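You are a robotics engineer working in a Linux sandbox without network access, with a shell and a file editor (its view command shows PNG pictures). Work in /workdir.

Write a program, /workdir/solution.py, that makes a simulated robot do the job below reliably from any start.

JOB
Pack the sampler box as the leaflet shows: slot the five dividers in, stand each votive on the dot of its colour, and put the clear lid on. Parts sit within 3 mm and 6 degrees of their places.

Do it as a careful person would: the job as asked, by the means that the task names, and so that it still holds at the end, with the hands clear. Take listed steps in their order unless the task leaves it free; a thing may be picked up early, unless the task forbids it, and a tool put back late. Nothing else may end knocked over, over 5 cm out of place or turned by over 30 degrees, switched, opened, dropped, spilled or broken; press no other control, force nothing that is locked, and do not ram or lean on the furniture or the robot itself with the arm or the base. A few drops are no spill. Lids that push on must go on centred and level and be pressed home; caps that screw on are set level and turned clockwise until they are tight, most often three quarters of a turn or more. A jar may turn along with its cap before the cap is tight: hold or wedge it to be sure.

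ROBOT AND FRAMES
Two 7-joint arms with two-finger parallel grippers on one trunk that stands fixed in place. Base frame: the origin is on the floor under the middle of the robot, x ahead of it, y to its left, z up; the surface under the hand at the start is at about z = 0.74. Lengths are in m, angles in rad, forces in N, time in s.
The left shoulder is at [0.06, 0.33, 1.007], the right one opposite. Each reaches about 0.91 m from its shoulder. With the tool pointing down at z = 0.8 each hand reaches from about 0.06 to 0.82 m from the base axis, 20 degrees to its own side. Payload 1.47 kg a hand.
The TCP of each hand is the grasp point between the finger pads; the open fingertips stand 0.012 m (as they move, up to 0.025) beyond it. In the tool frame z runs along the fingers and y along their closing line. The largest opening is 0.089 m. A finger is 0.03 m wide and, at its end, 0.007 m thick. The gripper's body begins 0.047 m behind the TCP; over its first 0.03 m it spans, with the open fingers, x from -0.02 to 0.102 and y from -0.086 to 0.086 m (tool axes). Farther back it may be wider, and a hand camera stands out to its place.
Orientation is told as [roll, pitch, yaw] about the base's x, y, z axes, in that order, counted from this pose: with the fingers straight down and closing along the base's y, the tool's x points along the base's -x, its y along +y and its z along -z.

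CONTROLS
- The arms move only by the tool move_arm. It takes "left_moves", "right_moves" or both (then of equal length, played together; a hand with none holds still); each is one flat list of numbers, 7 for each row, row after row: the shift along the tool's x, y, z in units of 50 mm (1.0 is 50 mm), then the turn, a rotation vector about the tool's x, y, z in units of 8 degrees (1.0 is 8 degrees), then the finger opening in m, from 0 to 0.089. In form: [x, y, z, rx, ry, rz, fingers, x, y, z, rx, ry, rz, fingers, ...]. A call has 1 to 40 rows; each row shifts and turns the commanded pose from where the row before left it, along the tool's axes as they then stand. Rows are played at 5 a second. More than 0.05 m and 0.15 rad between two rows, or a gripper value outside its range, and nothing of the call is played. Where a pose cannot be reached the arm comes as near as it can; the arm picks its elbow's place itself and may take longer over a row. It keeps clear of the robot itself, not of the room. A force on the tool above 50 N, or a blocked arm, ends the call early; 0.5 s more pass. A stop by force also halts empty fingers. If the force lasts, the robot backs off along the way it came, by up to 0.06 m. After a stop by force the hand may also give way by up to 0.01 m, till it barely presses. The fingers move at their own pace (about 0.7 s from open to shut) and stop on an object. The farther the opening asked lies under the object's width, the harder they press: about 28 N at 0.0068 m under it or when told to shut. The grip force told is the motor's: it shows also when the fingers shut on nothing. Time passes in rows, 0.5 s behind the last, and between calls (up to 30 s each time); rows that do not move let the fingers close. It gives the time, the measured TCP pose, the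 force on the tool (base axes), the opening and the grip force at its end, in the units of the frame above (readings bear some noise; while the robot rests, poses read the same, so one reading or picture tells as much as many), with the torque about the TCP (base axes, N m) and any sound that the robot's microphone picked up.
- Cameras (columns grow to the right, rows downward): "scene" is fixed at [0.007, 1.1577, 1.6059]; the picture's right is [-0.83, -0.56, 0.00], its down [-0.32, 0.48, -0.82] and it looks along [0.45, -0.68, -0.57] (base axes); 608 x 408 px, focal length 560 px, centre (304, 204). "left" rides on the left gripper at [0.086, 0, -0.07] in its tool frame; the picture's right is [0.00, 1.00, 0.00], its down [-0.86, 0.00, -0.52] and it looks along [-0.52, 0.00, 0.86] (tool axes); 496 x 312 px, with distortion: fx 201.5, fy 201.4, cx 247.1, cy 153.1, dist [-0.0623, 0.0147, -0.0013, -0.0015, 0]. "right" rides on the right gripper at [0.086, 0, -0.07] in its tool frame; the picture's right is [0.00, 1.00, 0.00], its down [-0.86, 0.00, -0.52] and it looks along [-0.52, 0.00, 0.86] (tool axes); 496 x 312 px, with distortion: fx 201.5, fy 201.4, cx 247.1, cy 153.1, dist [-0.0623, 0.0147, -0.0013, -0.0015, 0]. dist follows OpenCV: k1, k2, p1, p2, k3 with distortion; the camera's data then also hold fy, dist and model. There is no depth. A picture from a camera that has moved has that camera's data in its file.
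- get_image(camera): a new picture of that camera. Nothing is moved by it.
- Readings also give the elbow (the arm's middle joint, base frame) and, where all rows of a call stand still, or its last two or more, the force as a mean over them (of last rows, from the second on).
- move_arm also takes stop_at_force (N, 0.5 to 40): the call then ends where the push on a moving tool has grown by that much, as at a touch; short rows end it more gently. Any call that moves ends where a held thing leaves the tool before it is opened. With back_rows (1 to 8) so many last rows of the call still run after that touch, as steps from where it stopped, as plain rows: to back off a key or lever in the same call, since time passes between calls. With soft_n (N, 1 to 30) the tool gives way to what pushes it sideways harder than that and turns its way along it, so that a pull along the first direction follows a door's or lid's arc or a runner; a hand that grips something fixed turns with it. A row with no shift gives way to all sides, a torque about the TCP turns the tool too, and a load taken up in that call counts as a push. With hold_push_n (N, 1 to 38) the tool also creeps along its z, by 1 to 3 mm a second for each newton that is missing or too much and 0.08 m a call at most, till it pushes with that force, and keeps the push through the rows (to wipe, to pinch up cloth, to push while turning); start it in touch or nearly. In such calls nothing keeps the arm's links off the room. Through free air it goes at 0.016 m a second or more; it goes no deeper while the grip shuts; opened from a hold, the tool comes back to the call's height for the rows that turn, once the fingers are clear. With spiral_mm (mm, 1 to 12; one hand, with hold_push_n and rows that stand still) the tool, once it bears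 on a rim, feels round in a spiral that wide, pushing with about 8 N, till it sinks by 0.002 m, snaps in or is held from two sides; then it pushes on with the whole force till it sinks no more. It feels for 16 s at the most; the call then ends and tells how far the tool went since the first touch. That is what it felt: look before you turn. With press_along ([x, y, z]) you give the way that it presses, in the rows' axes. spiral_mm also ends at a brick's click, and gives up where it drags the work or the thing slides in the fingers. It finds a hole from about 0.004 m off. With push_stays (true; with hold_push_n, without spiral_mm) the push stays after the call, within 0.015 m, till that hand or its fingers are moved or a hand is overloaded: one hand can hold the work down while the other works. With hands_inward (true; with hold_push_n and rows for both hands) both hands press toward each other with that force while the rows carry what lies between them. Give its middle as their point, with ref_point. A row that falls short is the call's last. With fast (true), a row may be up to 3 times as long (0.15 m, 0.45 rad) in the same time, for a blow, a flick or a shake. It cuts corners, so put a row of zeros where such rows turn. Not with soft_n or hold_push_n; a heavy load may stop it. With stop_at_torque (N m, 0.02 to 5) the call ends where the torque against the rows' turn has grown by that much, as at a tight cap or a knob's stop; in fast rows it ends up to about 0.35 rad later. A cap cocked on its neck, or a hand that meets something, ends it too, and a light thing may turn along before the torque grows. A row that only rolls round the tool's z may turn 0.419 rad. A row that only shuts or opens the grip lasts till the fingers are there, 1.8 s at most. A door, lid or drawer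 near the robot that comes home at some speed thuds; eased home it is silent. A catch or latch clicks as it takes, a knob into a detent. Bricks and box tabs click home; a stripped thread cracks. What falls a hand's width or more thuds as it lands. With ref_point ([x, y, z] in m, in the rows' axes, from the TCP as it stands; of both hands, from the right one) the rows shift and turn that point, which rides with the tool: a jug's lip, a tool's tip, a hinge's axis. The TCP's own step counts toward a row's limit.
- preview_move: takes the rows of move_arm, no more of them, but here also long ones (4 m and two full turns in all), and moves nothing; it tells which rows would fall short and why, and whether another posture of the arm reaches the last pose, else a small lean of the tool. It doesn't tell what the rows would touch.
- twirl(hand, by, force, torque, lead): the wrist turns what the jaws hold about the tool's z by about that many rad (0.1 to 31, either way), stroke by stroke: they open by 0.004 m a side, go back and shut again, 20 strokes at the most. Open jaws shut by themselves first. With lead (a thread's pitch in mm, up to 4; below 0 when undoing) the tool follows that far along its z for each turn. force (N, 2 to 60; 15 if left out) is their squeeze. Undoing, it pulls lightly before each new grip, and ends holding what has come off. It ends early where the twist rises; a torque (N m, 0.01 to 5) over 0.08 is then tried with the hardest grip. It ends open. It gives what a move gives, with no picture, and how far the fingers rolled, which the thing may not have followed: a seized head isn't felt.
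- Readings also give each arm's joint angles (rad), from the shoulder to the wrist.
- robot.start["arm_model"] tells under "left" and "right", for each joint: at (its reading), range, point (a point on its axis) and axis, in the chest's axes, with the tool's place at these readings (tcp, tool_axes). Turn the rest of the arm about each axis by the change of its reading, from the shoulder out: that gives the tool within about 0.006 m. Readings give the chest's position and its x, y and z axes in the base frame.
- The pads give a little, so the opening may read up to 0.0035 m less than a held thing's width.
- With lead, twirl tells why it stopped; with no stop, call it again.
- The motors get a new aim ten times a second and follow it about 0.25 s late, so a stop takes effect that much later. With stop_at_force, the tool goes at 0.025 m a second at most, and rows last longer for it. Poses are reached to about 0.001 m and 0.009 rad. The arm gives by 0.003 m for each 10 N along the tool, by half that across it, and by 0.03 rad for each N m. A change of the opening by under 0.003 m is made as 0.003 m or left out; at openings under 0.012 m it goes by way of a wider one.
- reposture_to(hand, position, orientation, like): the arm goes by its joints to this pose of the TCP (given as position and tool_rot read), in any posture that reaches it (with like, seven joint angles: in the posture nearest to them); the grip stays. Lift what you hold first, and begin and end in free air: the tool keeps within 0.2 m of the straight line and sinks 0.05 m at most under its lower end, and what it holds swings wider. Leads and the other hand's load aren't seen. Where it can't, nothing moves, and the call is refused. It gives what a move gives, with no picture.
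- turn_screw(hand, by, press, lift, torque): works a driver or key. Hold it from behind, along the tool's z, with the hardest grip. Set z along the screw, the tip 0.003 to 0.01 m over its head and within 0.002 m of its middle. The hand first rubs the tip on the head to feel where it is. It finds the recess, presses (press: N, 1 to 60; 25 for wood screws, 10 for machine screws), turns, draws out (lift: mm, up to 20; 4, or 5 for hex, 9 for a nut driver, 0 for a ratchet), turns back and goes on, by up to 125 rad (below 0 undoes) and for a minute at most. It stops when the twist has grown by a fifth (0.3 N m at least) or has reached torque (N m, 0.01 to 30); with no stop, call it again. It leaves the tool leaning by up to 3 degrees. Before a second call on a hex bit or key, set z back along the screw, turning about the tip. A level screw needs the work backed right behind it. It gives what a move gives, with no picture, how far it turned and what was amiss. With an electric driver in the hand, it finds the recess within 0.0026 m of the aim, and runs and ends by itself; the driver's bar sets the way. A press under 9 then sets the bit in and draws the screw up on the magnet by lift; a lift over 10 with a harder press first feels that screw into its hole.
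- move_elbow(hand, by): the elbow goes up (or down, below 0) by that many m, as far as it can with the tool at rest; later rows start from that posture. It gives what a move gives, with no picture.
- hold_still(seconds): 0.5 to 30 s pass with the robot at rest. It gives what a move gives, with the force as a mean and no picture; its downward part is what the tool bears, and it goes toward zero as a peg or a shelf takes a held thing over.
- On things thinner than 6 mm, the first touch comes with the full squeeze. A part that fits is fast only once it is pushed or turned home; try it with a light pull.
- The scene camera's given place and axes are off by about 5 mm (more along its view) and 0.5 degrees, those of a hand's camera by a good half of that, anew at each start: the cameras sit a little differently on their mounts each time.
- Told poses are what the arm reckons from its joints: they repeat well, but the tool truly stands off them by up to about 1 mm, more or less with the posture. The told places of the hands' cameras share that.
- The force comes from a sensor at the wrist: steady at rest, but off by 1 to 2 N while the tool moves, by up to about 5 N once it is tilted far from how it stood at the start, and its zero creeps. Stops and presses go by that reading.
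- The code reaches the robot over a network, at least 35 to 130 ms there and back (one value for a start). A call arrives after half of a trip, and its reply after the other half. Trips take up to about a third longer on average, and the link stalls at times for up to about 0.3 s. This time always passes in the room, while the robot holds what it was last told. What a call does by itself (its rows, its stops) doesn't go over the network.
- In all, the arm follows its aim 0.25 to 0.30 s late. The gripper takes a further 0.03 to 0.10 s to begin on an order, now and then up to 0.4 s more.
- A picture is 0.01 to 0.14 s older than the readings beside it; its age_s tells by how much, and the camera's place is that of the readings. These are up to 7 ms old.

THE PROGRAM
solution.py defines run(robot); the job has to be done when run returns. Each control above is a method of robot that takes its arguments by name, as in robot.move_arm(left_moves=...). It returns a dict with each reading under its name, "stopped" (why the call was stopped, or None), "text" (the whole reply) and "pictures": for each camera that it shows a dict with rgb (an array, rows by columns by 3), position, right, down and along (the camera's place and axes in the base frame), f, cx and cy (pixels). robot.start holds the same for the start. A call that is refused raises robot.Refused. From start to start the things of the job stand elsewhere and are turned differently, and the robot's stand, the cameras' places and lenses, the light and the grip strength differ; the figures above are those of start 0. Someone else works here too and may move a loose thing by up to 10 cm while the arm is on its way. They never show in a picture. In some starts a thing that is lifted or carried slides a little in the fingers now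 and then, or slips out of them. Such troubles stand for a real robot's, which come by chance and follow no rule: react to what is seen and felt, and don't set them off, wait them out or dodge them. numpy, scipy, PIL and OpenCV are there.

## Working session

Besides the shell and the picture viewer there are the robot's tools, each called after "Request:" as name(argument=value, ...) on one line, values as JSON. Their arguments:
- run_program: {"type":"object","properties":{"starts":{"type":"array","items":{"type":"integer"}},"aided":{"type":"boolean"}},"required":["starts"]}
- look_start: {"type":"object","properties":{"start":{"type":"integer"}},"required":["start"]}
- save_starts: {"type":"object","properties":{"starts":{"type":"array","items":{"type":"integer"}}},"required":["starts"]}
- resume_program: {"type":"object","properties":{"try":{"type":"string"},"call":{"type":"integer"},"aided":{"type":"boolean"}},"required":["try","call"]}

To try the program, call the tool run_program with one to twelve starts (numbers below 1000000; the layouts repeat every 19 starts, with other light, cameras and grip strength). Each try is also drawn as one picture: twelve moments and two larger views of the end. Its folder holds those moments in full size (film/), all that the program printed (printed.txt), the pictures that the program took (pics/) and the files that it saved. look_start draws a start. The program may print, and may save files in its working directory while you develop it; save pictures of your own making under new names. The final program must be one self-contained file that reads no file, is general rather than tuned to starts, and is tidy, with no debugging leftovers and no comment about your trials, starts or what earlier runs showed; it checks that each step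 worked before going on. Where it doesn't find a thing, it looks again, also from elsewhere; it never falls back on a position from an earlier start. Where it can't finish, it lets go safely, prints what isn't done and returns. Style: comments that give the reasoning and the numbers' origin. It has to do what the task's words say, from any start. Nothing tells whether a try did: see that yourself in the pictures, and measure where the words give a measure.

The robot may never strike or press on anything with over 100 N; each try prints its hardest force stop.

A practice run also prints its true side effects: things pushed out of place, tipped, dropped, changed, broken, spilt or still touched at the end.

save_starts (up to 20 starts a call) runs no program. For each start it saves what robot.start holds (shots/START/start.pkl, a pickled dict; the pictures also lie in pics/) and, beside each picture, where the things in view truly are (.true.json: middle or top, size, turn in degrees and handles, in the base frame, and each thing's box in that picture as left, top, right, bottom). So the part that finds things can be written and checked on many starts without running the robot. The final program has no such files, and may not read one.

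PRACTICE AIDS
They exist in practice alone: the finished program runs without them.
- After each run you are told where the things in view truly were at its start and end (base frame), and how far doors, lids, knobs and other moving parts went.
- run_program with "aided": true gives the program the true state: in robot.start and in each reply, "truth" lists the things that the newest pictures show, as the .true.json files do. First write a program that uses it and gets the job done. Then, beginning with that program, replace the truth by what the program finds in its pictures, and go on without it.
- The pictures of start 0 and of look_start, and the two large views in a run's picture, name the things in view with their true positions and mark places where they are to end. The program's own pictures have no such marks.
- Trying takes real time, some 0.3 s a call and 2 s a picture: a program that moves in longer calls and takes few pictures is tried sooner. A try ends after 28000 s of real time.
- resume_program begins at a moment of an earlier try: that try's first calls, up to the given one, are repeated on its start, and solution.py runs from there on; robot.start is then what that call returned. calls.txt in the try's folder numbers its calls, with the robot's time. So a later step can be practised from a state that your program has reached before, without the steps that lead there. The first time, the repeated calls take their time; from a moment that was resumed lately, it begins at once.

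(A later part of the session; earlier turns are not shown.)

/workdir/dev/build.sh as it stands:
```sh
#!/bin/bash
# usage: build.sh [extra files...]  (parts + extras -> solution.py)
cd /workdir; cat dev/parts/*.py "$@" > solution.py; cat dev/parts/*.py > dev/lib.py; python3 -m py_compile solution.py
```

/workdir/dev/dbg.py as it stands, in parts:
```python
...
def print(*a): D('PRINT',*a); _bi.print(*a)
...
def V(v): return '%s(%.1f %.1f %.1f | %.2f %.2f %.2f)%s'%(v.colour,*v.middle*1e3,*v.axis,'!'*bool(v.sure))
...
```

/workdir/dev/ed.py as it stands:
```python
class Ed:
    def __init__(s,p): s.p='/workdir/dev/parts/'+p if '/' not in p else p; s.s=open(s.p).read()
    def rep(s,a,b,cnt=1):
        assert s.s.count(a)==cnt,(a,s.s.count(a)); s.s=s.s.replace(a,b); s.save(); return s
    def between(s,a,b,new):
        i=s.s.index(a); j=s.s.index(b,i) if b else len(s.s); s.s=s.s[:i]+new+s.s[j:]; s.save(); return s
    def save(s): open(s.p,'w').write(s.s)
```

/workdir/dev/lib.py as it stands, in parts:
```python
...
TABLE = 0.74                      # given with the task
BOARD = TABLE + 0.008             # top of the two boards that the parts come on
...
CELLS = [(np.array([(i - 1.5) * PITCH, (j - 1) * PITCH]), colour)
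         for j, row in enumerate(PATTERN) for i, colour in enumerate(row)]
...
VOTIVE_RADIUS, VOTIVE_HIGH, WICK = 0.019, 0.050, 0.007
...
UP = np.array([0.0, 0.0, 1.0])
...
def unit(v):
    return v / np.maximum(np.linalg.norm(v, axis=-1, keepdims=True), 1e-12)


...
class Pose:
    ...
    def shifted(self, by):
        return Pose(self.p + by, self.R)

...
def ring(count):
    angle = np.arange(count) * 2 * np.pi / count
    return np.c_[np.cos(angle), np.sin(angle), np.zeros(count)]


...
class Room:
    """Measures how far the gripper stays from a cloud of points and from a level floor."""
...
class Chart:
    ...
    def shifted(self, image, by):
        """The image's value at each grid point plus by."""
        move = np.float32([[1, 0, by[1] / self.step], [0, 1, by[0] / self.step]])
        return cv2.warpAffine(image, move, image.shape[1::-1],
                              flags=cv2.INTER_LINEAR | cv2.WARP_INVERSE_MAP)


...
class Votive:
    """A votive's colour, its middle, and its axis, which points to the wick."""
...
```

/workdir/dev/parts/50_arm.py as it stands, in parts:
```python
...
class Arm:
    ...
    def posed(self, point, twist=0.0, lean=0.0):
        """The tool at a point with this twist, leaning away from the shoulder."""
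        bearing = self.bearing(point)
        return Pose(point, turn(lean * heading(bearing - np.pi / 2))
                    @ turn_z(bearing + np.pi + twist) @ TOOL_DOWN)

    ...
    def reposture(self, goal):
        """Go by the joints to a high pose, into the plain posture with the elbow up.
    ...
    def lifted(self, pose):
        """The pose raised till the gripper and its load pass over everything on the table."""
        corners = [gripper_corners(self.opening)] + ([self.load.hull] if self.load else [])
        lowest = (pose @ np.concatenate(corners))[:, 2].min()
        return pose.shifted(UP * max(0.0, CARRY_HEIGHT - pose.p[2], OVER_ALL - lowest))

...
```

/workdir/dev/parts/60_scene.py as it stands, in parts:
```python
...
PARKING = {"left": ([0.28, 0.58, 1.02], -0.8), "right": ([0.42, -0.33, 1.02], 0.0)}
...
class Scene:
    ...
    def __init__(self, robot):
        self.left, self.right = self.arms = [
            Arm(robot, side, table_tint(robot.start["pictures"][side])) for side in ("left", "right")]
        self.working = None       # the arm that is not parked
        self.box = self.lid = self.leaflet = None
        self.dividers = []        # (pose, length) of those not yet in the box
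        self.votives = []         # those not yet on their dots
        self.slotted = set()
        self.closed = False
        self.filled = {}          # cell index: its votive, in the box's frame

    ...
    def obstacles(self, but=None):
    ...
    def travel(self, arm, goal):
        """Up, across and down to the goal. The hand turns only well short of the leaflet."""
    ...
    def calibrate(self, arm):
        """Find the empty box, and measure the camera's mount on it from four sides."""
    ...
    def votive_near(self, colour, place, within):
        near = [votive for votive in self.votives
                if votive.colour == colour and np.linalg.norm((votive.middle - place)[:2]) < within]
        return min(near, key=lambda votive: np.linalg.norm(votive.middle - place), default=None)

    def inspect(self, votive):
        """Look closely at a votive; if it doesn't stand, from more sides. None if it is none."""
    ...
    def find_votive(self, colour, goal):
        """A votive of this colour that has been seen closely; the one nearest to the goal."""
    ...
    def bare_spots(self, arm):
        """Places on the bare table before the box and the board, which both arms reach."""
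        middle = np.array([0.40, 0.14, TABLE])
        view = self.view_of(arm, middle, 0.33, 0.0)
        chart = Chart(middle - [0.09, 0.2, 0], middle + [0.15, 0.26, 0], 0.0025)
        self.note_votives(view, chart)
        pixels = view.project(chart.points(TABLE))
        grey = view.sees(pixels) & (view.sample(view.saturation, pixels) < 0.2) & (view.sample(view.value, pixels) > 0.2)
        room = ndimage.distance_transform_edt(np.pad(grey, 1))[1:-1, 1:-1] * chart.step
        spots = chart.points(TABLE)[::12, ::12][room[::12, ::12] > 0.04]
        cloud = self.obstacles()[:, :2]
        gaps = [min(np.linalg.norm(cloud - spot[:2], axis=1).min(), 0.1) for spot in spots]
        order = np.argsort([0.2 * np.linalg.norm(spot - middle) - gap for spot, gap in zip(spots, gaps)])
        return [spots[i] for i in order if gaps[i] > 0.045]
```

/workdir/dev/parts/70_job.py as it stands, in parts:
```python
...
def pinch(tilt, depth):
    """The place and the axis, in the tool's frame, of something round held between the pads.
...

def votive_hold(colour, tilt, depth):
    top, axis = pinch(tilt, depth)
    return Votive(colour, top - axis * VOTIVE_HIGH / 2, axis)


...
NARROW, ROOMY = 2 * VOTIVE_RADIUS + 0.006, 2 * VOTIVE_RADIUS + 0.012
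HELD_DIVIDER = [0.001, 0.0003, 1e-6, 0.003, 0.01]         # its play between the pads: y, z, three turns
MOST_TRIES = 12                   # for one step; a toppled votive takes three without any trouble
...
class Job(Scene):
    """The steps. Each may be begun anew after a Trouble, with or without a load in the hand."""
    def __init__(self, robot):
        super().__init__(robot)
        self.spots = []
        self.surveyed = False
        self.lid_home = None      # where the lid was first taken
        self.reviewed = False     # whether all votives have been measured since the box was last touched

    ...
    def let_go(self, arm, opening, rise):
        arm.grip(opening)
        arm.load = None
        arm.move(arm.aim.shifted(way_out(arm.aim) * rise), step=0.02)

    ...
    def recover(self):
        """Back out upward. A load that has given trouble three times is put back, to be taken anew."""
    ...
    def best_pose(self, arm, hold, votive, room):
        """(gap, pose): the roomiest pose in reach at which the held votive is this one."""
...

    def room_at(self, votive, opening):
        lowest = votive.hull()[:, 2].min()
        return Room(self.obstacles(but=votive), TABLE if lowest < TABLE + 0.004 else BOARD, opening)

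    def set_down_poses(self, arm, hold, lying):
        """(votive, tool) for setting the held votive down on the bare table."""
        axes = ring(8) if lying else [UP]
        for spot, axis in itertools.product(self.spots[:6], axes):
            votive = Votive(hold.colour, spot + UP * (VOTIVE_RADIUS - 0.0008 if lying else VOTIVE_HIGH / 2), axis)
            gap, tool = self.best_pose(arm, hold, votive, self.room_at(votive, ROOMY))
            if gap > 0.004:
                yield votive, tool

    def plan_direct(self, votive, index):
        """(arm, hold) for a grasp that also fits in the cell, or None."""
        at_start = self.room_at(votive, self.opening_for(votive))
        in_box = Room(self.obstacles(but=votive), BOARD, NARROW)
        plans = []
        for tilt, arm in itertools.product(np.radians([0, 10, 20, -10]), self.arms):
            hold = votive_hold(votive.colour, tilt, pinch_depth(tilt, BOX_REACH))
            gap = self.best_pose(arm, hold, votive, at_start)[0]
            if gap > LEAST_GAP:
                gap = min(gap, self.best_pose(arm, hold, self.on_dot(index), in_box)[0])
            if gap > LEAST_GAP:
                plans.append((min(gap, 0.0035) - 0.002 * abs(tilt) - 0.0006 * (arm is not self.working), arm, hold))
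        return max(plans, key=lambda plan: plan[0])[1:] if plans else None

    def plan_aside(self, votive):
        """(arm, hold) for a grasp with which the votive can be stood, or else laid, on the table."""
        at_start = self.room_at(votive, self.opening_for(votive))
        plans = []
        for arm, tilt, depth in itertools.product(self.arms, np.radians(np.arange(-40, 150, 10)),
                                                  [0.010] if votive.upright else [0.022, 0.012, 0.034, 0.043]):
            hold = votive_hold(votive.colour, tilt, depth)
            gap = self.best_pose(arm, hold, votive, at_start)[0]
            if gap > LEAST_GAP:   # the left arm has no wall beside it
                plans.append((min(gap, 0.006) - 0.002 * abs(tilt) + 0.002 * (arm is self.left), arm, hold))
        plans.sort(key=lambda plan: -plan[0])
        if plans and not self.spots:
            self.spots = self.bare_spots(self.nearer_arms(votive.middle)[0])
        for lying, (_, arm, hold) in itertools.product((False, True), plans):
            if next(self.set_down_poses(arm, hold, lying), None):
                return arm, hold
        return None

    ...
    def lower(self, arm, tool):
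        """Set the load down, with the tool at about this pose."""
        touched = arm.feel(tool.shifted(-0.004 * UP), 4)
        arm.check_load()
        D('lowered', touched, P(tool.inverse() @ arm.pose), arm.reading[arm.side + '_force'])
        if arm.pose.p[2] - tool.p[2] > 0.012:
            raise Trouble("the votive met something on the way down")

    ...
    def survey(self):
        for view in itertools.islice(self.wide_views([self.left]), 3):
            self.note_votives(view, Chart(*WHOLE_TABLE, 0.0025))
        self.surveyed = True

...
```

```bash
cd /workdir/dev; cat parts/20_view.py parts/30_box.py
```

```text
# ------------------------------------------------------------------------ pictures
# Hue (degrees) and least saturation of each paint once the table is made grey. The
# pale boards reach hue 43 at saturation 0.47, and a blue wall reaches saturation 0.3.
PAINTS = {"red": (-18, 10, 0.45), "yellow": (41, 70, 0.50), "green": (72, 160, 0.28),
          "blue": (200, 238, 0.38), "purple": (250, 315, 0.24)}
COLOURS = list(PAINTS) + ["white"]


def camera_pose(picture):
    axes = np.array([picture["right"], picture["down"], picture["along"]], float).T
    return Pose(picture["position"], Rotation.from_matrix(axes).as_matrix())


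class View:
    """One picture of a hand camera, with what is needed to measure in it.

    haze is the share of white that the clear lid adds to what is seen through it.
    """

    def __init__(self, picture, tool, mount, opening, tint, haze=0.0):
        self.rgb = np.asarray(picture["rgb"], np.float32)
        self.tool, self.camera = tool, tool @ mount
        self.focal = np.array([picture["f"], picture.get("fy", picture["f"])])
        self.centre = np.array([picture["cx"], picture["cy"]])
        self.dist = np.array(picture.get("dist", np.zeros(5)), float)
        self.size = np.array(self.rgb.shape[1::-1])
        self.clear = np.ones(self.rgb.shape[:2], np.float32)
        self.clear[-22:] = 0          # the gripper's housing shows along the lower edge
        self.clear = self.without([tool @ block_corners(*block) for block in finger_blocks(opening)]).clear
        balanced = cv2.GaussianBlur(self.rgb, (0, 0), 0.8) / np.float32(tint * 255)
        self.balanced = np.maximum(balanced - np.float32(haze), 0.01) / np.float32(1 - haze)
        hue, self.saturation, self.value = cv2.split(
            cv2.cvtColor(self.balanced, cv2.COLOR_RGB2HSV))
        self.hue = (hue + 40) % 360 - 40
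        self.masks = self.colour_masks()

    def without(self, hulls):
        """This view with the convex things with these corner points masked out."""
        hidden = np.zeros(self.clear.shape, np.uint8)
        for corners in hulls:
            if np.min((corners - self.camera.p) @ self.camera.R[:, 2]) > 0.005:
                outline = cv2.convexHull(np.round(self.project(corners)).astype(np.int32))
                cv2.fillConvexPoly(hidden, outline, 1)
        view = copy.copy(self)
        view.clear = self.clear * (1 - cv2.dilate(hidden, np.ones((5, 5), np.uint8)))
        return view

    def colour_masks(self):
        hue, saturation, value = self.hue, self.saturation, self.value
        masks = {name: (hue > low) & (hue < high) & (saturation > least) & (value > 0.2)
                 for name, (low, high, least) in PAINTS.items()}
        # White wax takes on some tan from the boards, so this mask is wide and holds
        # the table as well: white things are told by their edges and their brightness.
        masks["white"] = (saturation < 0.24) & (value > 0.4)
        least = self.balanced.min(2)
        around = cv2.medianBlur(np.uint8(np.clip(least[::4, ::4], 0, 1) * 255), 31) / np.float32(255)
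        masks["bright"] = masks["white"] & (least > 1.12 * cv2.resize(around, least.shape[::-1]))
        masks["brown"] = (hue > 6) & (hue < 31) & (saturation > 0.2)
        masks["brass"] = (hue > 33) & (hue < 60) & (saturation > 0.56)
        return {name: mask.astype(np.float32) for name, mask in masks.items()}

    def distortion(self, x, y):
        k1, k2, p1, p2, k3 = self.dist
        r2 = x * x + y * y
        return (1 + r2 * (k1 + r2 * (k2 + r2 * k3)),
                2 * p1 * x * y + p2 * (r2 + 2 * x * x), p1 * (r2 + 2 * y * y) + 2 * p2 * x * y)

    def project(self, points):
        q = (np.asarray(points, float) - self.camera.p) @ self.camera.R
        depth = np.maximum(q[..., 2], 1e-3)
        x, y = np.clip(q[..., 0] / depth, -2, 2), np.clip(q[..., 1] / depth, -2, 2)
        gain, dx, dy = self.distortion(x, y)
        return np.stack([x * gain + dx, y * gain + dy], -1) * self.focal + self.centre

    def rays(self, pixels):
        seen = (np.asarray(pixels, float) - self.centre) / self.focal
        x, y = seen[..., 0], seen[..., 1]
        for _ in range(8):
            gain, dx, dy = self.distortion(x, y)
            x, y = (seen[..., 0] - dx) / gain, (seen[..., 1] - dy) / gain
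        return unit(np.stack([x, y, np.ones_like(x)], -1) @ self.camera.R.T)

    def on_level(self, pixels, z):
        rays = self.rays(pixels)
        return self.camera.p + rays * ((z - self.camera.p[2]) / np.minimum(rays[..., 2:], -1e-3))

    def sample(self, image, pixels, how=cv2.INTER_LINEAR):
        """The image at these pixels (an array of any shape); 0 outside of it."""
        pixels = np.asarray(pixels, np.float32)
        flat = pixels.reshape(-1, pixels.shape[-2], 2)
        values = cv2.remap(image, flat, None, how, borderMode=cv2.BORDER_CONSTANT)
        return values.reshape(pixels.shape[:-1] + image.shape[2:])

    def sees(self, pixels):
        inside = np.all((pixels > 3) & (pixels < self.size - 4), axis=-1)
        return inside & (self.sample(self.clear, pixels) > 0.99)


class Chart:
    """A level grid over part of the table, onto which pictures are rectified."""

    def __init__(self, low, high, step):
        self.low, self.step = np.array(low[:2], float), step
        self.xy = np.stack(np.meshgrid(np.arange(low[0], high[0], step),
                                       np.arange(low[1], high[1], step), indexing="ij"), -1)

    def points(self, z):
        return np.dstack([self.xy, np.full(self.xy.shape[:2], z)])

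    def holds(self, point):
        """Whether a votive at this point would lie wholly on the chart."""
        return np.all((point[:2] > self.low + 0.03) & (point[:2] < self.xy[-1, -1] - 0.03))

    def shifted(self, image, by):
        """The image's value at each grid point plus by."""
        move = np.float32([[1, 0, by[1] / self.step], [0, 1, by[0] / self.step]])
        return cv2.warpAffine(image, move, image.shape[1::-1],
                              flags=cv2.INTER_LINEAR | cv2.WARP_INVERSE_MAP)


# -------------------------------------------------------------------- edge fitting
class Edges:
    """Points on a model's edges, the edges' directions, and a way out of the thing.

    inside names the mask that must hold just within the edge; with brighter, the
    inside must be the lighter side; shown leaves out points that are hidden. A faint
    edge is straight, brighter, and shows only in the mean of many points.
    """

    def __init__(self, points, along, outward, inside=None, brighter=False, shown=True, faint=False):
        self.points = np.asarray(points, float)
        self.along = np.broadcast_to(along, self.points.shape)
        self.outward = np.broadcast_to(outward, self.points.shape)
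        self.inside, self.brighter, self.shown, self.faint = inside, brighter or faint, shown, faint


def find_edges(view, edges, reach):
    """Search across each model point, up to reach pixels, for the strongest edge.

    Gives the pixels found, the normals, which points are in view and which were found.
    """
    pixels = view.project(edges.points)
    normal = unit(view.project(edges.points + 1e-4 * edges.along) - pixels)[:, ::-1] * [1, -1]
    outward = view.project(edges.points + 1e-4 * edges.outward) - pixels
    normal *= np.where(np.sum(normal * outward, 1) < 0, -1, 1)[:, None]
    step, pad = 0.25, 8
    offsets = np.arange(-round(reach / step) - pad, round(reach / step) + pad + 1) * step
    across = pixels[:, None] + offsets[:, None] * normal[:, None]
    slope = ndimage.gaussian_filter1d(view.sample(view.rgb, across, cv2.INTER_CUBIC),
                                      0.7 / step, axis=1, order=1) / step
    # Blue tells white card from tan wood best.
    strength = -1.5 * slope[..., 2] if edges.brighter else np.linalg.norm(slope, axis=2)
    # Picture grain gives slopes of up to 3 grey levels a pixel.
    least, most = (1.2, 4) if edges.faint else (4, 40)
    if edges.faint:
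        strength = ndimage.uniform_filter1d(np.clip(strength, -12, 12), 11, axis=0)
    peak = (strength >= np.roll(strength, 1, 1)) & (strength > np.roll(strength, -1, 1))
    peak &= np.abs(offsets) <= reach
    if edges.inside:
        within = view.sample(view.masks[edges.inside], across - 2.5 * normal[:, None])
        peak &= within > 0.4
    # Of two edges the nearer wins, unless the other is much the stronger.
    merit = np.where(peak, np.minimum(strength, most) / (1 + (offsets / reach) ** 2), 0)
    best = np.clip(merit.argmax(1), 1, len(offsets) - 2)
    before, top, after = (strength[np.arange(len(best)), best + k] for k in (-1, 0, 1))
    fine = np.clip(0.5 * (before - after) / np.minimum(before - 2 * top + after, -1e-6), -1, 1)
    found = pixels + (offsets[best] + fine * step)[:, None] * normal
    in_view = view.sees(pixels) & edges.shown
    return found, normal, in_view, in_view & (merit.max(1) > 0) & (top > least) & view.sees(found)


def cone_edges(view, foot, top, foot_radius, top_radius, inside=None):
    """A blunt cone's outline: two tangents, and of each end's rim the arc that joins them."""
    middle, axis, height = (foot + top) / 2, unit(top - foot), np.linalg.norm(top - foot)
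    to_eye = view.camera.p - middle
    axes = axes_along(axis, to_eye)
    radius_at_eye = line_between(foot_radius, top_radius, 0.5 + to_eye @ axis / height)
    touch = np.clip(radius_at_eye / (to_eye @ axes[:, 0]), -1, 1)   # cosine of the tangents' place
    circle = ring(28)
    outward = circle @ axes.T
    edges = []
    for end, centre, radius in ((-1, foot, foot_radius), (1, top, top_radius)):
        face_shows = end * (to_eye @ axis) > height / 2
        points = centre - end * BEVEL * axis + (radius - BEVEL * (end > 0)) * outward
        edges.append(Edges(points, np.cross(axis, outward), unit(points - middle), inside,
                           shown=circle[:, 0] <= touch if face_shows else circle[:, 0] > touch))
    for side in (-1, 1):
        out = axes @ [touch, side * np.sqrt(1 - touch ** 2), 0]
        edges.append(Edges(line_points(foot + foot_radius * out, top + top_radius * out, 8),
                           axis, out, inside, shown=abs(touch) < 0.6))
    return edges


class Fit:
    """Fit the numbers x of model(x, view), a list of Edges, to some views.

    spread tells how far each number may lie from its first guess. Afterwards support
    is the share of the visible model points that lie on an edge, count their number,
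    and doubt the standard error of each number.
    """

    def __init__(self, views, model, guess, spread, reaches=(6, 4, 2.5, 2)):
        guess, spread = np.array(guess, float), np.array(spread, float)
        self.x = guess.copy()
        for reach in reaches:
            matches = [[np.concatenate(part) for part in
                        zip(*(find_edges(view, edges, reach) for edges in model(self.x, view)))]
                       for view in views]

            def misfit(x):
                parts = []
                for view, (found, normal, _, good) in zip(views, matches):
                    points = np.concatenate([edges.points for edges in model(x, view)])
                    parts.append(np.sum((view.project(points) - found) * normal, 1)[good])
                return np.concatenate(parts)

            error = misfit(self.x)
            slopes = np.stack([(misfit(self.x + step) - error) / 1e-5
                               for step in 1e-5 * np.eye(len(guess))], 1)
            change = np.zeros(len(guess))
            for width in np.geomspace(reach, 0.2 * reach, 6):
                # Cauchy weights; an edge is good to about a third of a pixel.
                weight = 9 / (1 + ((error + slopes @ change) / width) ** 2) ** 2
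                normal_matrix = slopes.T @ (slopes * weight[:, None]) + np.diag(spread ** -2)
                change = np.linalg.solve(normal_matrix, (guess - self.x) / spread ** 2
                                         - slopes.T @ (weight * error))
            self.x = self.x + change
        self.count = int(np.sum(np.abs(misfit(self.x)) < 0.8))
        self.support = self.count / max(sum(match[2].sum() for match in matches), 1)
        self.doubt = np.sqrt(np.diag(np.linalg.inv(normal_matrix)))


# ------------------------------------------------------------------ seeing the box
def cell_point(box, index, z):
    return box @ np.r_[CELLS[index][0], z]


def slot_pose(box, index):
    """Where a divider belongs: the middle of its top edge, with x along it."""
    middle, angle, _ = SLOTS[index]
    return box @ flat_pose(*middle, angle, FLOOR + DIVIDER_HIGH)


def box_edges(box, view, filled=(), slotted=()):
    """The rims of the free dots, the box's outline and its dividers' tops in this view."""
    eye, circle, edges = box.inverse() @ view.camera.p, ring(20), []
    # A dot shows where the line of sight clears the walls and the dividers.
    fences = [(axis, sign * (RIM_HALF[axis] - 0.008)) for axis in (0, 1) for sign in (-1, 1)]
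    fences += [(int(SLOTS[index][2] == LONG), SLOTS[index][0].sum()) for index in slotted]
    for index, (xy, colour) in enumerate(CELLS):
        points = np.r_[xy, FLOOR] + DOT_RADIUS * circle
        at_rim = line_between(points, eye, (RIM - FLOOR) / (eye[2] - FLOOR))
        shown = np.all([(at_rim[:, axis] - at) * np.sign(xy[axis] - at) > 0.003 for axis, at in fences], axis=0)
        edges.append(Edges(box @ points, np.cross(UP, circle) @ box.R.T, circle @ box.R.T, colour,
                           shown=shown & (index not in filled)))
    for axis, sign in itertools.product((0, 1), (-1, 1)):
        out, along = sign * np.eye(3)[axis], np.eye(3)[1 - axis]
        # Of the rim, the ledge and the foot, the outermost in the picture is the outline.
        half, z = max([(RIM_HALF, RIM), (BASE_HALF, LEDGE), (BASE_HALF, TABLE)],
                      key=lambda edge: (edge[0][axis] - eye @ out) / (eye[2] - edge[1]))
        middle, span = out * half[axis] + z * UP, along * (half[1 - axis] - 0.008)
        edges.append(Edges(box @ line_points(middle - span, middle + span, 24),
                           box.R @ along, box.R @ out, "brown"))
    for index, side in itertools.product(slotted, (-1, 1)):
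        slot, cells = slot_pose(box, index), round(SLOTS[index][2] / PITCH)
        along = (np.arange(cells)[:, None] - (cells - 1) / 2) * PITCH + np.linspace(-0.018, 0.018, 6)
        points = along.reshape(-1, 1) * [1, 0, 0] + [0, side * DIVIDER_THICK / 2, 0]
        edges.append(Edges(slot @ points, slot.R[:, 0], side * slot.R[:, 1], brighter=True))
    return edges


def fit_box(view, box, filled, slotted):
    """Fit the box. Its votives (filled: by cell, in its frame) hide some of it, but their tops help."""
    around = view.without([votive.moved(box).hull() for votive in filled.values()])

    def model(x, part):
        if part is around:
            return box_edges(flat_pose(*x), view, filled, slotted)
        return [votive.moved(flat_pose(*x)).top_edges(16, votive.colour) for votive in filled.values()]

    fit = Fit([around, view] if filled else [around], model, [*box.p[:2], box.yaw], [0.01, 0.01, 0.1])
    return flat_pose(*fit.x), fit


def search_box(view, filled=()):
    """The box's rough pose by its colour pattern (dots, or the tops of votives), or None."""
    chart = Chart([0.25, -0.45], [0.9, 0.45], 0.004)
    layers = {}
    for z in (FLOOR, FLOOR + VOTIVE_HIGH):
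        pixels = view.project(chart.points(z))
        for colour in PAINTS:
            layers[colour, z] = cv2.blur(view.sample(view.masks[colour] * view.clear, pixels), (4, 4))
    brown = view.sample(view.masks["brown"], view.project(chart.points(RIM)))
    rim = block_corners([-0.05, -0.082], [0.05, 0.082]).tolist() + [[-0.108, 0], [0.108, 0]]
    best, box = 6.5, None         # of 10 coloured cells and 2 for the brown walls
    for yaw in np.arange(0, 2 * np.pi if filled else np.pi, np.radians(3)):
        axes = turn_z(yaw)[:2, :2]
        score = sum(chart.shifted(layers[colour, FLOOR + VOTIVE_HIGH * (index in filled)], axes @ xy)
                    for index, (xy, colour) in enumerate(CELLS) if colour != "white")
        score += sum(chart.shifted(brown, axes @ xy) for xy in rim) / 3
        if score.max() > best:
            best = score.max()
            box = flat_pose(*chart.xy[np.unravel_index(score.argmax(), score.shape)], yaw)
    return box


def fit_mount(views, mount, box):
    """The camera's true place on the hand, from views of the empty box from several sides."""
    def model(x, view):
        view.camera = view.tool @ mount.nudged(x[3:])
        return box_edges(flat_pose(*x[:3]), view)

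    # The task puts the mount's error at about 3 mm and 0.3 degrees.
    fit = Fit(views, model, [*box.p[:2], box.yaw, 0, 0, 0, 0, 0, 0],
              [0.01, 0.01, 0.1] + [0.003] * 3 + [0.005] * 3, (7, 5, 3, 2, 2))
    return mount.nudged(fit.x[3:]), flat_pose(*fit.x[:3]), fit


# ------------------------------------------------------------- seeing the dividers
NOTCH = 0.0056                    # width of a notch's or a groove's funnel at its mouth


def divider_hull(pose, length):
    return pose @ block_corners([-length / 2, -DIVIDER_THICK / 2, -DIVIDER_HIGH],
                                [length / 2, DIVIDER_THICK / 2, 0.0])


def divider_stops(length):
    """Where along a divider its bright top face begins and ends, by turns."""
    cuts = [-PITCH, 0.0, PITCH] if length == LONG else []
    return [-length / 2] + [cut + side * NOTCH / 2 for cut in cuts for side in (-1, 1)] + [length / 2]


def divider_edges(pose, length):
    """The sides and the ends of a divider's top face; pose is that face's middle."""
    stops = divider_stops(length)
    x_axis, y_axis = pose.R.T[:2]
    edges = []
    for side, ends in ((-1, stops[::2]), (1, stops[1::2])):
        y = side * DIVIDER_THICK / 2
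        flank = [line_points([start + 0.002, y, 0], [end - 0.002, y, 0], int((end - start) / 0.004))
                 for start, end in zip(stops[::2], stops[1::2])]
        across = [line_points([x, -0.0007, 0], [x, 0.0007, 0], 4) for x in ends]
        edges += [Edges(pose @ np.concatenate(flank), x_axis, side * y_axis, brighter=True),
                  Edges(pose @ np.concatenate(across), y_axis, side * x_axis, brighter=True)]
    return edges


def fit_divider(views, pose, length, spread):
    fit = Fit(views, lambda x, view: divider_edges(pose.nudged(x), length), np.zeros(6), spread, (4, 3, 2, 2))
    return pose.nudged(fit.x), fit


def measure_divider(view, pose, length, spread):
    """Fit a divider that lies in line with the camera, and may be 15 mm off lengthwise."""
    plain = fit_divider([view], pose, length, spread)
    along, slides, merit = plain[0].R[:, 0], np.arange(-0.015, 0.015, 0.0002)[:, None], 0.0
    for number, stop in enumerate(divider_stops(length)):
        pixels = view.project(plain[0].p + (stop + slides) * along)
        rise = ndimage.gaussian_filter1d(view.sample(view.rgb, pixels)[:, 2], 2, order=1)
        merit += (-1) ** number * rise * ndimage.minimum_filter1d(view.sees(pixels), 15)
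    slid = fit_divider([view], plain[0].shifted(slides[merit.argmax()] * along), length, spread)
    # A notch has a step on either side, so a slide has to explain clearly more of the picture.
    return slid if slid[1].count > plain[1].count + 2 else plain


def search_dividers(view, near, z=BOARD + DIVIDER_HIGH):
    """Rough (pose, length) of the standing dividers whose top edge at height z is in view."""
    chart = Chart(near[:2] - 0.24, near[:2] + 0.24, 0.0013)
    pixels = view.project(chart.points(z))
    light = np.log(view.sample(view.balanced[..., 2].copy(), pixels) + 0.05)
    pale = ((view.sample(view.saturation, pixels) < 0.27) & view.sees(pixels)).astype(np.float32)
    step, middle, found = chart.step, (len(light) - 1) / 2, []
    for yaw in np.arange(0, np.pi, np.radians(1.5)):
        spin = cv2.getRotationMatrix2D((middle, middle), -np.degrees(yaw), 1)
        turned, allowed = (cv2.warpAffine(layer, spin, layer.shape) for layer in (light, pale))
        # How much whiter (0 to 1) a point is than the ground 4 mm to either side.
        ground = np.maximum(np.roll(turned, 3, 1), np.roll(turned, -3, 1))
        ridge = cv2.dilate(np.clip((turned - ground) / 0.15, 0, 1) * allowed, np.ones((1, 2)))
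        total = cv2.blur(ridge, (1, round(SHORT / step)), borderType=cv2.BORDER_CONSTANT)
        for i, j in np.argwhere((total > 0.6) & (total == cv2.dilate(total, np.ones((71, 11))))):
            # Lay both lengths along the line: the right one covers the ridge and no more.
            cover = {length: np.convolve(ridge[:, j] - 0.4, np.ones(round(length / step)), "same")
                     for length in (SHORT, LONG)}
            length = max(cover, key=lambda key: cover[key].max())
            place = (np.array([cover[length].argmax(), j - 0.5, middle]) - middle) * step
            pose = flat_pose(*(chart.low + middle * step), yaw, z) @ Pose(place)
            found.append((cover[length].max(), pose, length))
    dividers = []
    for _, pose, length in sorted(found, key=lambda item: -item[0]):
        if not any(np.all(np.abs(other.inverse() @ pose.p)[:2] < [0.12, 0.012]) for other, _ in dividers):
            dividers.append((pose, length))
    return dividers
```

```bash
cd /workdir/dev; python3 - <<'E'
from ed import Ed
e=Ed('70_job.py')
e.rep('''def votive_hold(colour, tilt, depth):
    top, axis = pinch(tilt, depth)
    return Votive(colour, top - axis * VOTIVE_HIGH / 2, axis)
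''','''def votive_hold(colour, tilt, depth, beyond=0.0):
    """A pinched votive in the tool's frame, its axis this far beyond the pads' middle."""
    top, axis = pinch(tilt, depth)
    return Votive(colour, top - axis * VOTIVE_HIGH / 2 + beyond * unit(UP - axis * axis[2]), axis)
''')
e.rep('''HELD_DIVIDER =''','''# A toppled votive is held 5 mm nearer to the tips, which keeps leaning fingers off the table.
TIP_HOLD = 0.005
HELD_DIVIDER =''')
e.rep('''        self.spots = []
        self.surveyed''','''        self.spots = []           # free places on the table, as seen for the votive in hand
        self.surveyed''')
e.between('''    def room_at(self''','''    def plan_direct''','''    def room_at(self, votive, opening):
        """The boards are not mapped, so only a place that was seen bare counts as lower than they."""
        bare = any(np.linalg.norm((votive.middle - spot)[:2]) < 0.015 for spot in self.bare)
        return Room(self.obstacles(but=votive), TABLE if bare else BOARD, opening)

    def set_down_poses(self, arm, hold, lying):
        """(votive, tool) for setting the held votive down on the bare table."""
        for spot, axis in itertools.product(self.spots, ring(12) if lying else [UP]):
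            votive = Votive(hold.colour, spot + UP * (VOTIVE_RADIUS - 0.0008 if lying else VOTIVE_HIGH / 2), axis)
            gap, tool = self.best_pose(arm, hold, votive, self.room_at(votive, ROOMY))
            if gap > 0.004 and (not lying or self.can_stand(votive)):
                yield votive, tool

    def can_stand(self, votive):
        """Whether this lying votive could be taken with a lean of 30 degrees and stood with one of 60."""
        hold = votive_hold(votive.colour, np.radians(60), 0.012, TIP_HOLD)
        return any(self.best_pose(arm, hold, votive, self.room_at(votive, ROOMY))[0] > 0.004
                   and next(self.set_down_poses(arm, hold, False), None) for arm in self.arms)

''')
e.rep('''        for arm, tilt, depth in itertools.product(self.arms, np.radians(np.arange(-40, 150, 10)),
                                                  [0.010] if votive.upright else [0.022, 0.012, 0.034, 0.043]):
            hold = votive_hold(votive.colour, tilt, depth)
''','''        depths = [0.010] if votive.upright else [0.022, 0.012, 0.034, 0.043]
        for arm, tilt, depth in itertools.product(self.arms, np.radians(np.arange(-40, 150, 10)), depths):
            hold = votive_hold(votive.colour, tilt, depth, 0.0 if votive.upright else TIP_HOLD)
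''')
e=Ed('60_scene.py')
e.rep('''        self.slotted = set()
''','''        self.bare = []            # places where the table's own top has been seen
        self.slotted = set()
''')
e.between('''        return [spots[i] for i in order''',None,'''        chosen = []
        for i in order:
            if gaps[i] > 0.045 and all(np.linalg.norm(spots[i] - other) > 0.055 for other in chosen):
                chosen.append(spots[i])
        self.bare += chosen
        return chosen[:8]


''')
E
cat > test_topple.py <<'E'


def _work(self):
    for arm in self.arms:
        arm.reposture(arm.posed(*PARKING[arm.side]))
    self.calibrate(self.left); self.survey(); self.calibrate(self.right)
    def attempt(f,*a):
        try:
            f(*a); return True
        except Trouble as t:
            print('trouble',t)
            with contextlib.suppress(Trouble): self.recover()
            return False
    for v in list(self.votives):
        v=self.votive_near(v.colour,v.middle,0.02)
        if v and not v.sure: self.inspect(v)
    top=[v for v in self.votives if not v.upright]
    print('toppled',[V(v) for v in top])
    colour=top[0].colour if top else 'green'
    index=[c for _,c in CELLS].index(colour)
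    def stand(v):
        others=[o for o in self.votives if o.colour==colour and o is not v]
        for o in others: o.colour='white'
        last=v
        for k in range(6):
            if not self.carrier:
                self.spots=[]
                v=self.votive_near(colour,last.middle,0.1)
                if not v.sure: v=self.inspect(v)
                if v.upright: print('STOOD after',k); return v
                plan=self.plan_aside(v)
                if not plan: print('NO PLAN',V(v)); return None
                self.choose_votive=lambda i:(self.votive_near(colour,v.middle,0.02) or v,*plan)
                sp=self.spots
                if not attempt(self.take_votive,index): continue
                self.spots=sp
            if attempt(self.set_votive_aside): last=self.votives[-1]
        print('FAILED'); return None
    v=stand(top[0]) if top else self.find_votive(colour,np.zeros(3))
    rng=np.random.default_rng(int(abs(self.box.p[0])*1e5))
    for rep in range(3):
        if v is None: break
        self.spots=self.bare_spots(self.right)
        v=self.votive_near(colour,v.middle,0.03)
        done=False
        for tilt in (60,50,70):
          for arm in (self.right,self.left):
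            hold=votive_hold(colour,np.radians(tilt),0.012,TIP_HOLD)
            if done or self.best_pose(arm,hold,v,self.room_at(v,ROOMY))[0]<0.004: continue
            c=[]
            for spot in self.spots:
                for ax in ring(12):
                    w=Votive(colour,spot+UP*0.0182,ax); g,t=self.best_pose(arm,hold,w,self.room_at(w,ROOMY))
                    if g>0.004: c.append((w,t))
            if not c: continue
            w,t=c[rng.integers(len(c))]
            self.choose_votive=lambda i:(v,arm,hold)
            if not attempt(self.take_votive,index): continue
            print('LAY',V(w))
            self.travel(arm,arm.lifted(t)); self.travel(arm,t.shifted(0.03*UP)); self.lower(arm,t); self.let_go(arm,ROOMY,0.06)
            self.votives.append(w); done=True
        if not done: print('could not lay'); break
        v=stand(w)
    return None
Job.work=_work
E
./build.sh dev/test_topple.py dev/dbg.py; tail -5 parts/60_scene.py; head -3 parts/70_job.py
```

```text
                chosen.append(spots[i])
        self.bare += chosen
        return chosen[:8]


# ------------------------------------------------------------------------- the job
def pinch(tilt, depth):
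    """The place and the axis, in the tool's frame, of something round held between the pads.
```

Request:
run_program(starts=[1,2,5,7,16], aided=true)

```text
start 1: the program ran to its end; ended at 551 s after 215 calls; force stops 0; side effects: none; picture: runs/020_start1/film.png
truly, at the start (base frame, m): sampler box middle [0.512, -0.029, 0.757], turned -89.0 degrees; long divider middle [0.62, -0.321, 0.762], turned -92.0 degrees; long divider middle [0.589, -0.32, 0.762], turned -92.0 degrees; short divider middle [0.558, -0.319, 0.762], turned -92.0 degrees; short divider middle [0.527, -0.318, 0.762], turned -92.0 degrees; short divider middle [0.496, -0.317, 0.762], turned -92.0 degrees; votive middle [0.576, 0.27, 0.773], turned -90.0 degrees; votive middle [0.643, 0.136, 0.773], turned -90.0 degrees; votive middle [0.509, 0.203, 0.773], turned -90.0 degrees; votive middle [0.643, 0.27, 0.773], turned -90.0 degrees; votive middle [0.728, 0.161, 0.773], turned 20.0 degrees; votive middle [0.576, 0.203, 0.773], turned -90.0 degrees; votive middle [0.704, 0.367, 0.765], turned -161.0 degrees; votive middle [0.509, 0.136, 0.773], turned -90.0 degrees; votive middle [0.643, 0.203, 0.773], turned -90.0 degrees; votive middle [0.509, 0.27, 0.773], turned -90.0 degrees
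truly, at the end (base frame, m): sampler box middle [0.512, -0.029, 0.757], turned -89.0 degrees; long divider middle [0.62, -0.321, 0.762], turned -92.0 degrees; long divider middle [0.589, -0.32, 0.762], turned -92.0 degrees; short divider middle [0.558, -0.319, 0.762], turned -92.0 degrees; short divider middle [0.527, -0.318, 0.762], turned -92.0 degrees; short divider middle [0.496, -0.317, 0.762], turned -92.0 degrees; votive middle [0.576, 0.27, 0.773], turned -90.0 degrees; votive middle [0.643, 0.136, 0.773], turned -90.0 degrees; votive middle [0.509, 0.203, 0.773], turned -90.0 degrees; votive middle [0.643, 0.27, 0.773], turned -90.0 degrees; votive middle [0.728, 0.161, 0.773], turned 20.0 degrees; votive middle [0.576, 0.203, 0.773], turned -90.0 degrees; votive middle [0.704, 0.367, 0.765], turned -161.0 degrees; votive middle [0.509, 0.136, 0.773], turned -90.0 degrees; votive middle [0.643, 0.203, 0.773], turned -90.0 degrees; votive middle [0.509, 0.27, 0.773], turned -90.0 degrees
toppled ['red(782.4 293.7 758.5 | 0.99 0.09 0.04)!']
STOOD after 2
LAY red(430.0 240.0 758.2 | -1.00 0.00 0.00)
t call last):
  File "solution.py", line 2032, in run
    try: _run(_Spy(robot))
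         ~~~~^^^^^^^^^^^^^
  File "solution.py", line 1919, in run
    failed = job.work()
  File "solution.py", line 1992, in _work
    v=stand(w)
  File "solution.py", line 1959, in stand
    if v.upright: print('STOOD after',k); return v
       ^^^^^^^^^
AttributeError: 'NoneType' object has no attribute 'upright'

start 2: the program ran to its end; ended at 504 s after 186 calls; force stops 0; side effects: none; picture: runs/020_start2/film.png
truly, at the start (base frame, m): sampler box middle [0.586, -0.048, 0.757], turned 175.0 degrees; long divider middle [0.669, -0.323, 0.762], turned -90.0 degrees; long divider middle [0.638, -0.323, 0.762], turned -90.0 degrees; short divider middle [0.607, -0.323, 0.762], turned -90.0 degrees; short divider middle [0.576, -0.323, 0.762], turned -90.0 degrees; short divider middle [0.545, -0.323, 0.762], turned -90.0 degrees; votive middle [0.627, 0.27, 0.773], turned -90.0 degrees; votive middle [0.819, 0.199, 0.769], turned -85.0 degrees; votive middle [0.56, 0.203, 0.773], turned -90.0 degrees; votive middle [0.694, 0.27, 0.773], turned -90.0 degrees; votive middle [0.776, 0.125, 0.773], turned 42.0 degrees; votive middle [0.627, 0.203, 0.773], turned -90.0 degrees; votive middle [0.779, 0.263, 0.773], turned 100.0 degrees; votive middle [0.56, 0.136, 0.773], turned -90.0 degrees; votive middle [0.694, 0.203, 0.773], turned -90.0 degrees; votive middle [0.56, 0.27, 0.773], turned -90.0 degrees
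truly, at the end (base frame, m): sampler box middle [0.586, -0.048, 0.757], turned 175.0 degrees; long divider middle [0.669, -0.323, 0.762], turned -90.0 degrees; long divider middle [0.638, -0.323, 0.762], turned -90.0 degrees; short divider middle [0.607, -0.323, 0.762], turned -90.0 degrees; short divider middle [0.576, -0.323, 0.762], turned -90.0 degrees; short divider middle [0.545, -0.323, 0.762], turned -90.0 degrees; votive middle [0.627, 0.27, 0.773], turned -90.0 degrees; votive middle [0.4, 0.18, 0.765], turned 59.0 degrees; votive middle [0.56, 0.203, 0.773], turned -90.0 degrees; votive middle [0.694, 0.27, 0.773], turned -90.0 degrees; votive middle [0.776, 0.125, 0.773], turned 42.0 degrees; votive middle [0.627, 0.203, 0.773], turned -90.0 degrees; votive middle [0.779, 0.263, 0.773], turned 100.0 degrees; votive middle [0.56, 0.136, 0.773], turned -90.0 degrees; votive middle [0.694, 0.203, 0.773], turned -90.0 degrees; votive middle [0.56, 0.27, 0.773], turned -90.0 degrees
toppled ['yellow(819.2 199.2 769.3 | 0.72 -0.03 0.69)!']
STOOD after 2
LAY yellow(430.0 180.0 758.2 | -1.00 0.00 0.00)
STOOD after 2
trouble the votive is no longer where it was
could not lay
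The box is packed and closed.

start 5: the program ran to its end; ended at 146 s after 60 calls; force stops 0; side effects: none; picture: runs/020_start5/film.png
truly, at the start (base frame, m): sampler box middle [0.546, 0.109, 0.757], turned 94.0 degrees; long divider middle [0.669, -0.173, 0.762], turned -90.0 degrees; long divider middle [0.638, -0.173, 0.762], turned -90.0 degrees; short divider middle [0.607, -0.173, 0.762], turned -90.0 degrees; short divider middle [0.576, -0.173, 0.762], turned -90.0 degrees; short divider middle [0.545, -0.173, 0.762], turned -90.0 degrees; votive middle [0.626, 0.42, 0.773], turned -90.0 degrees; votive middle [0.693, 0.286, 0.773], turned -90.0 degrees; votive middle [0.559, 0.353, 0.773], turned -90.0 degrees; votive middle [0.693, 0.42, 0.773], turned -90.0 degrees; votive middle [0.818, 0.275, 0.768], turned 21.0 degrees; votive middle [0.626, 0.353, 0.773], turned -90.0 degrees; votive middle [0.78, 0.526, 0.765], turned 152.0 degrees; votive middle [0.559, 0.286, 0.773], turned -90.0 degrees; votive middle [0.693, 0.353, 0.773], turned -90.0 degrees; votive middle [0.559, 0.42, 0.773], turned -90.0 degrees
truly, at the end (base frame, m): sampler box middle [0.546, 0.109, 0.757], turned 94.0 degrees; long divider middle [0.669, -0.173, 0.762], turned -90.0 degrees; short divider middle [0.545, -0.173, 0.762], turned -90.0 degrees; votive middle [0.626, 0.42, 0.773], turned -90.0 degrees; votive middle [0.693, 0.286, 0.773], turned -90.0 degrees; votive middle [0.559, 0.353, 0.773], turned -90.0 degrees; votive middle [0.693, 0.42, 0.773], turned -90.0 degrees; votive middle [0.818, 0.275, 0.768], turned 21.0 degrees; votive middle [0.626, 0.353, 0.773], turned -90.0 degrees; votive middle [0.78, 0.526, 0.765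], turned 152.0 degrees; votive middle [0.559, 0.286, 0.773], turned -90.0 degrees; votive middle [0.693, 0.353, 0.773], turned -90.0 degrees; votive middle [0.559, 0.42, 0.773], turned -90.0 degrees; votive middle [0.626, 0.286, 0.773], turned -90.0 degrees; votive middle [0.774, 0.43, 0.773], turned -106.0 degrees; box lid middle [0.778, -0.173, 0.786], turned -90.0 degrees
toppled []
could not lay
The box is packed and closed.

start 7: the program ran to its end; ended at 391 s after 157 calls; force stops 0; side effects: none; picture: runs/020_start7/film.png
truly, at the start (base frame, m): sampler box middle [0.584, 0.034, 0.757], turned -176.0 degrees; long divider middle [0.669, -0.223, 0.762], turned -90.0 degrees; long divider middle [0.638, -0.223, 0.762], turned -90.0 degrees; short divider middle [0.607, -0.223, 0.762], turned -90.0 degrees; short divider middle [0.576, -0.223, 0.762], turned -90.0 degrees; short divider middle [0.545, -0.223, 0.762], turned -90.0 degrees; votive middle [0.626, 0.37, 0.773], turned -90.0 degrees; votive middle [0.693, 0.236, 0.773], turned -90.0 degrees; votive middle [0.559, 0.303, 0.773], turned -90.0 degrees; votive middle [0.693, 0.37, 0.773], turned -90.0 degrees; votive middle [0.818, 0.232, 0.769], turned 0.0 degrees; votive middle [0.626, 0.303, 0.773], turned -90.0 degrees; votive middle [0.793, 0.327, 0.773], turned 38.0 degrees; votive middle [0.559, 0.236, 0.773], turned -90.0 degrees; votive middle [0.693, 0.303, 0.773], turned -90.0 degrees; votive middle [0.559, 0.37, 0.773], turned -90.0 degrees
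truly, at the end (base frame, m): sampler box middle [0.584, 0.034, 0.757], turned -176.0 degrees; long divider middle [0.669, -0.223, 0.762], turned -90.0 degrees; long divider middle [0.638, -0.223, 0.762], turned -90.0 degrees; short divider middle [0.607, -0.223, 0.762], turned -90.0 degrees; short divider middle [0.576, -0.223, 0.762], turned -90.0 degrees; short divider middle [0.545, -0.223, 0.762], turned -90.0 degrees; votive middle [0.626, 0.37, 0.773], turned -90.0 degrees; votive middle [0.693, 0.236, 0.773], turned -90.0 degrees; votive middle [0.559, 0.303, 0.773], turned -90.0 degrees; votive middle [0.693, 0.37, 0.773], turned -90.0 degrees; votive middle [0.398, 0.303, 0.765], turned 39.0 degrees; votive middle [0.626, 0.303, 0.773], turned -90.0 degrees; votive middle [0.793, 0.327, 0.773], turned 38.0 degrees; votive middle [0.559, 0.236, 0.773], turned -90.0 degrees; votive middle [0.693, 0.303, 0.773], turned -90.0 degrees; votive middle [0.559, 0.37, 0.773], turned -90.0 degrees
toppled ['purple(817.9 230.4 769.3 | 0.74 0.01 0.67)!']
STOOD after 2
LAY purple(430.0 180.0 758.2 | -1.00 0.00 0.00)
STOOD after 1
could not lay
The box is packed and closed.

start 16: the program ran to its end; ended at 27 s after 12 calls; force stops 0; side effects: none; picture: runs/020_start16/film.png
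truly, at the start (base frame, m): sampler box middle [0.639, -0.119, 0.757], turned 174.0 degrees; long divider middle [0.669, -0.373, 0.762], turned -90.0 degrees; long divider middle [0.638, -0.373, 0.762], turned -90.0 degrees; short divider middle [0.607, -0.373, 0.762], turned -90.0 degrees; short divider middle [0.576, -0.373, 0.762], turned -90.0 degrees; short divider middle [0.545, -0.373, 0.762], turned -90.0 degrees; votive middle [0.618, 0.221, 0.773], turned -89.0 degrees; votive middle [0.736, 0.067, 0.773], turned -41.0 degrees; votive middle [0.553, 0.153, 0.773], turned -89.0 degrees; votive middle [0.685, 0.223, 0.773], turned -89.0 degrees; votive middle [0.687, 0.335, 0.765], turned -65.0 degrees; votive middle [0.62, 0.154, 0.773], turned -89.0 degrees; votive middle [0.766, 0.309, 0.765], turned 139.0 degrees; votive middle [0.554, 0.086, 0.773], turned -89.0 degrees; votive middle [0.687, 0.156, 0.773], turned -89.0 degrees; votive middle [0.551, 0.22, 0.773], turned -89.0 degrees
truly, at the end (base frame, m): sampler box middle [0.639, -0.119, 0.757], turned 174.0 degrees; long divider middle [0.669, -0.373, 0.762], turned -90.0 degrees; long divider middle [0.638, -0.373, 0.762], turned -90.0 degrees; short divider middle [0.607, -0.373, 0.762], turned -90.0 degrees; short divider middle [0.545, -0.373, 0.762], turned -90.0 degrees; votive middle [0.618, 0.221, 0.773], turned -89.0 degrees; votive middle [0.736, 0.067, 0.773], turned -41.0 degrees; votive middle [0.553, 0.153, 0.773], turned -89.0 degrees; votive middle [0.685, 0.223, 0.773], turned -89.0 degrees; votive middle [0.687, 0.335, 0.765], turned -65.0 degrees; votive middle [0.62, 0.154, 0.773], turned -89.0 degrees; votive middle [0.766, 0.309, 0.765], turned 139.0 degrees; votive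 middle [0.554, 0.086, 0.773], turned -89.0 degrees; votive middle [0.687, 0.156, 0.773], turned -89.0 degrees; votive middle [0.551, 0.22, 0.773], turned -89.0 degrees; votive middle [0.646, 0.026, 0.765], turned 98.0 degrees
ot))
         ~~~~^^^^^^^^^^^^^
  File "solution.py", line 1919, in run
    failed = job.work()
  File "solution.py", line 1935, in _work
    self.calibrate(self.left); self.survey(); self.calibrate(self.right)
    ~~~~~~~~~~~~~~^^^^^^^^^^^
  File "solution.py", line 1234, in calibrate
    raise Trouble("the pictures of the box don't agree")
<run_path>.Trouble: the pictures of the box don't agree
```

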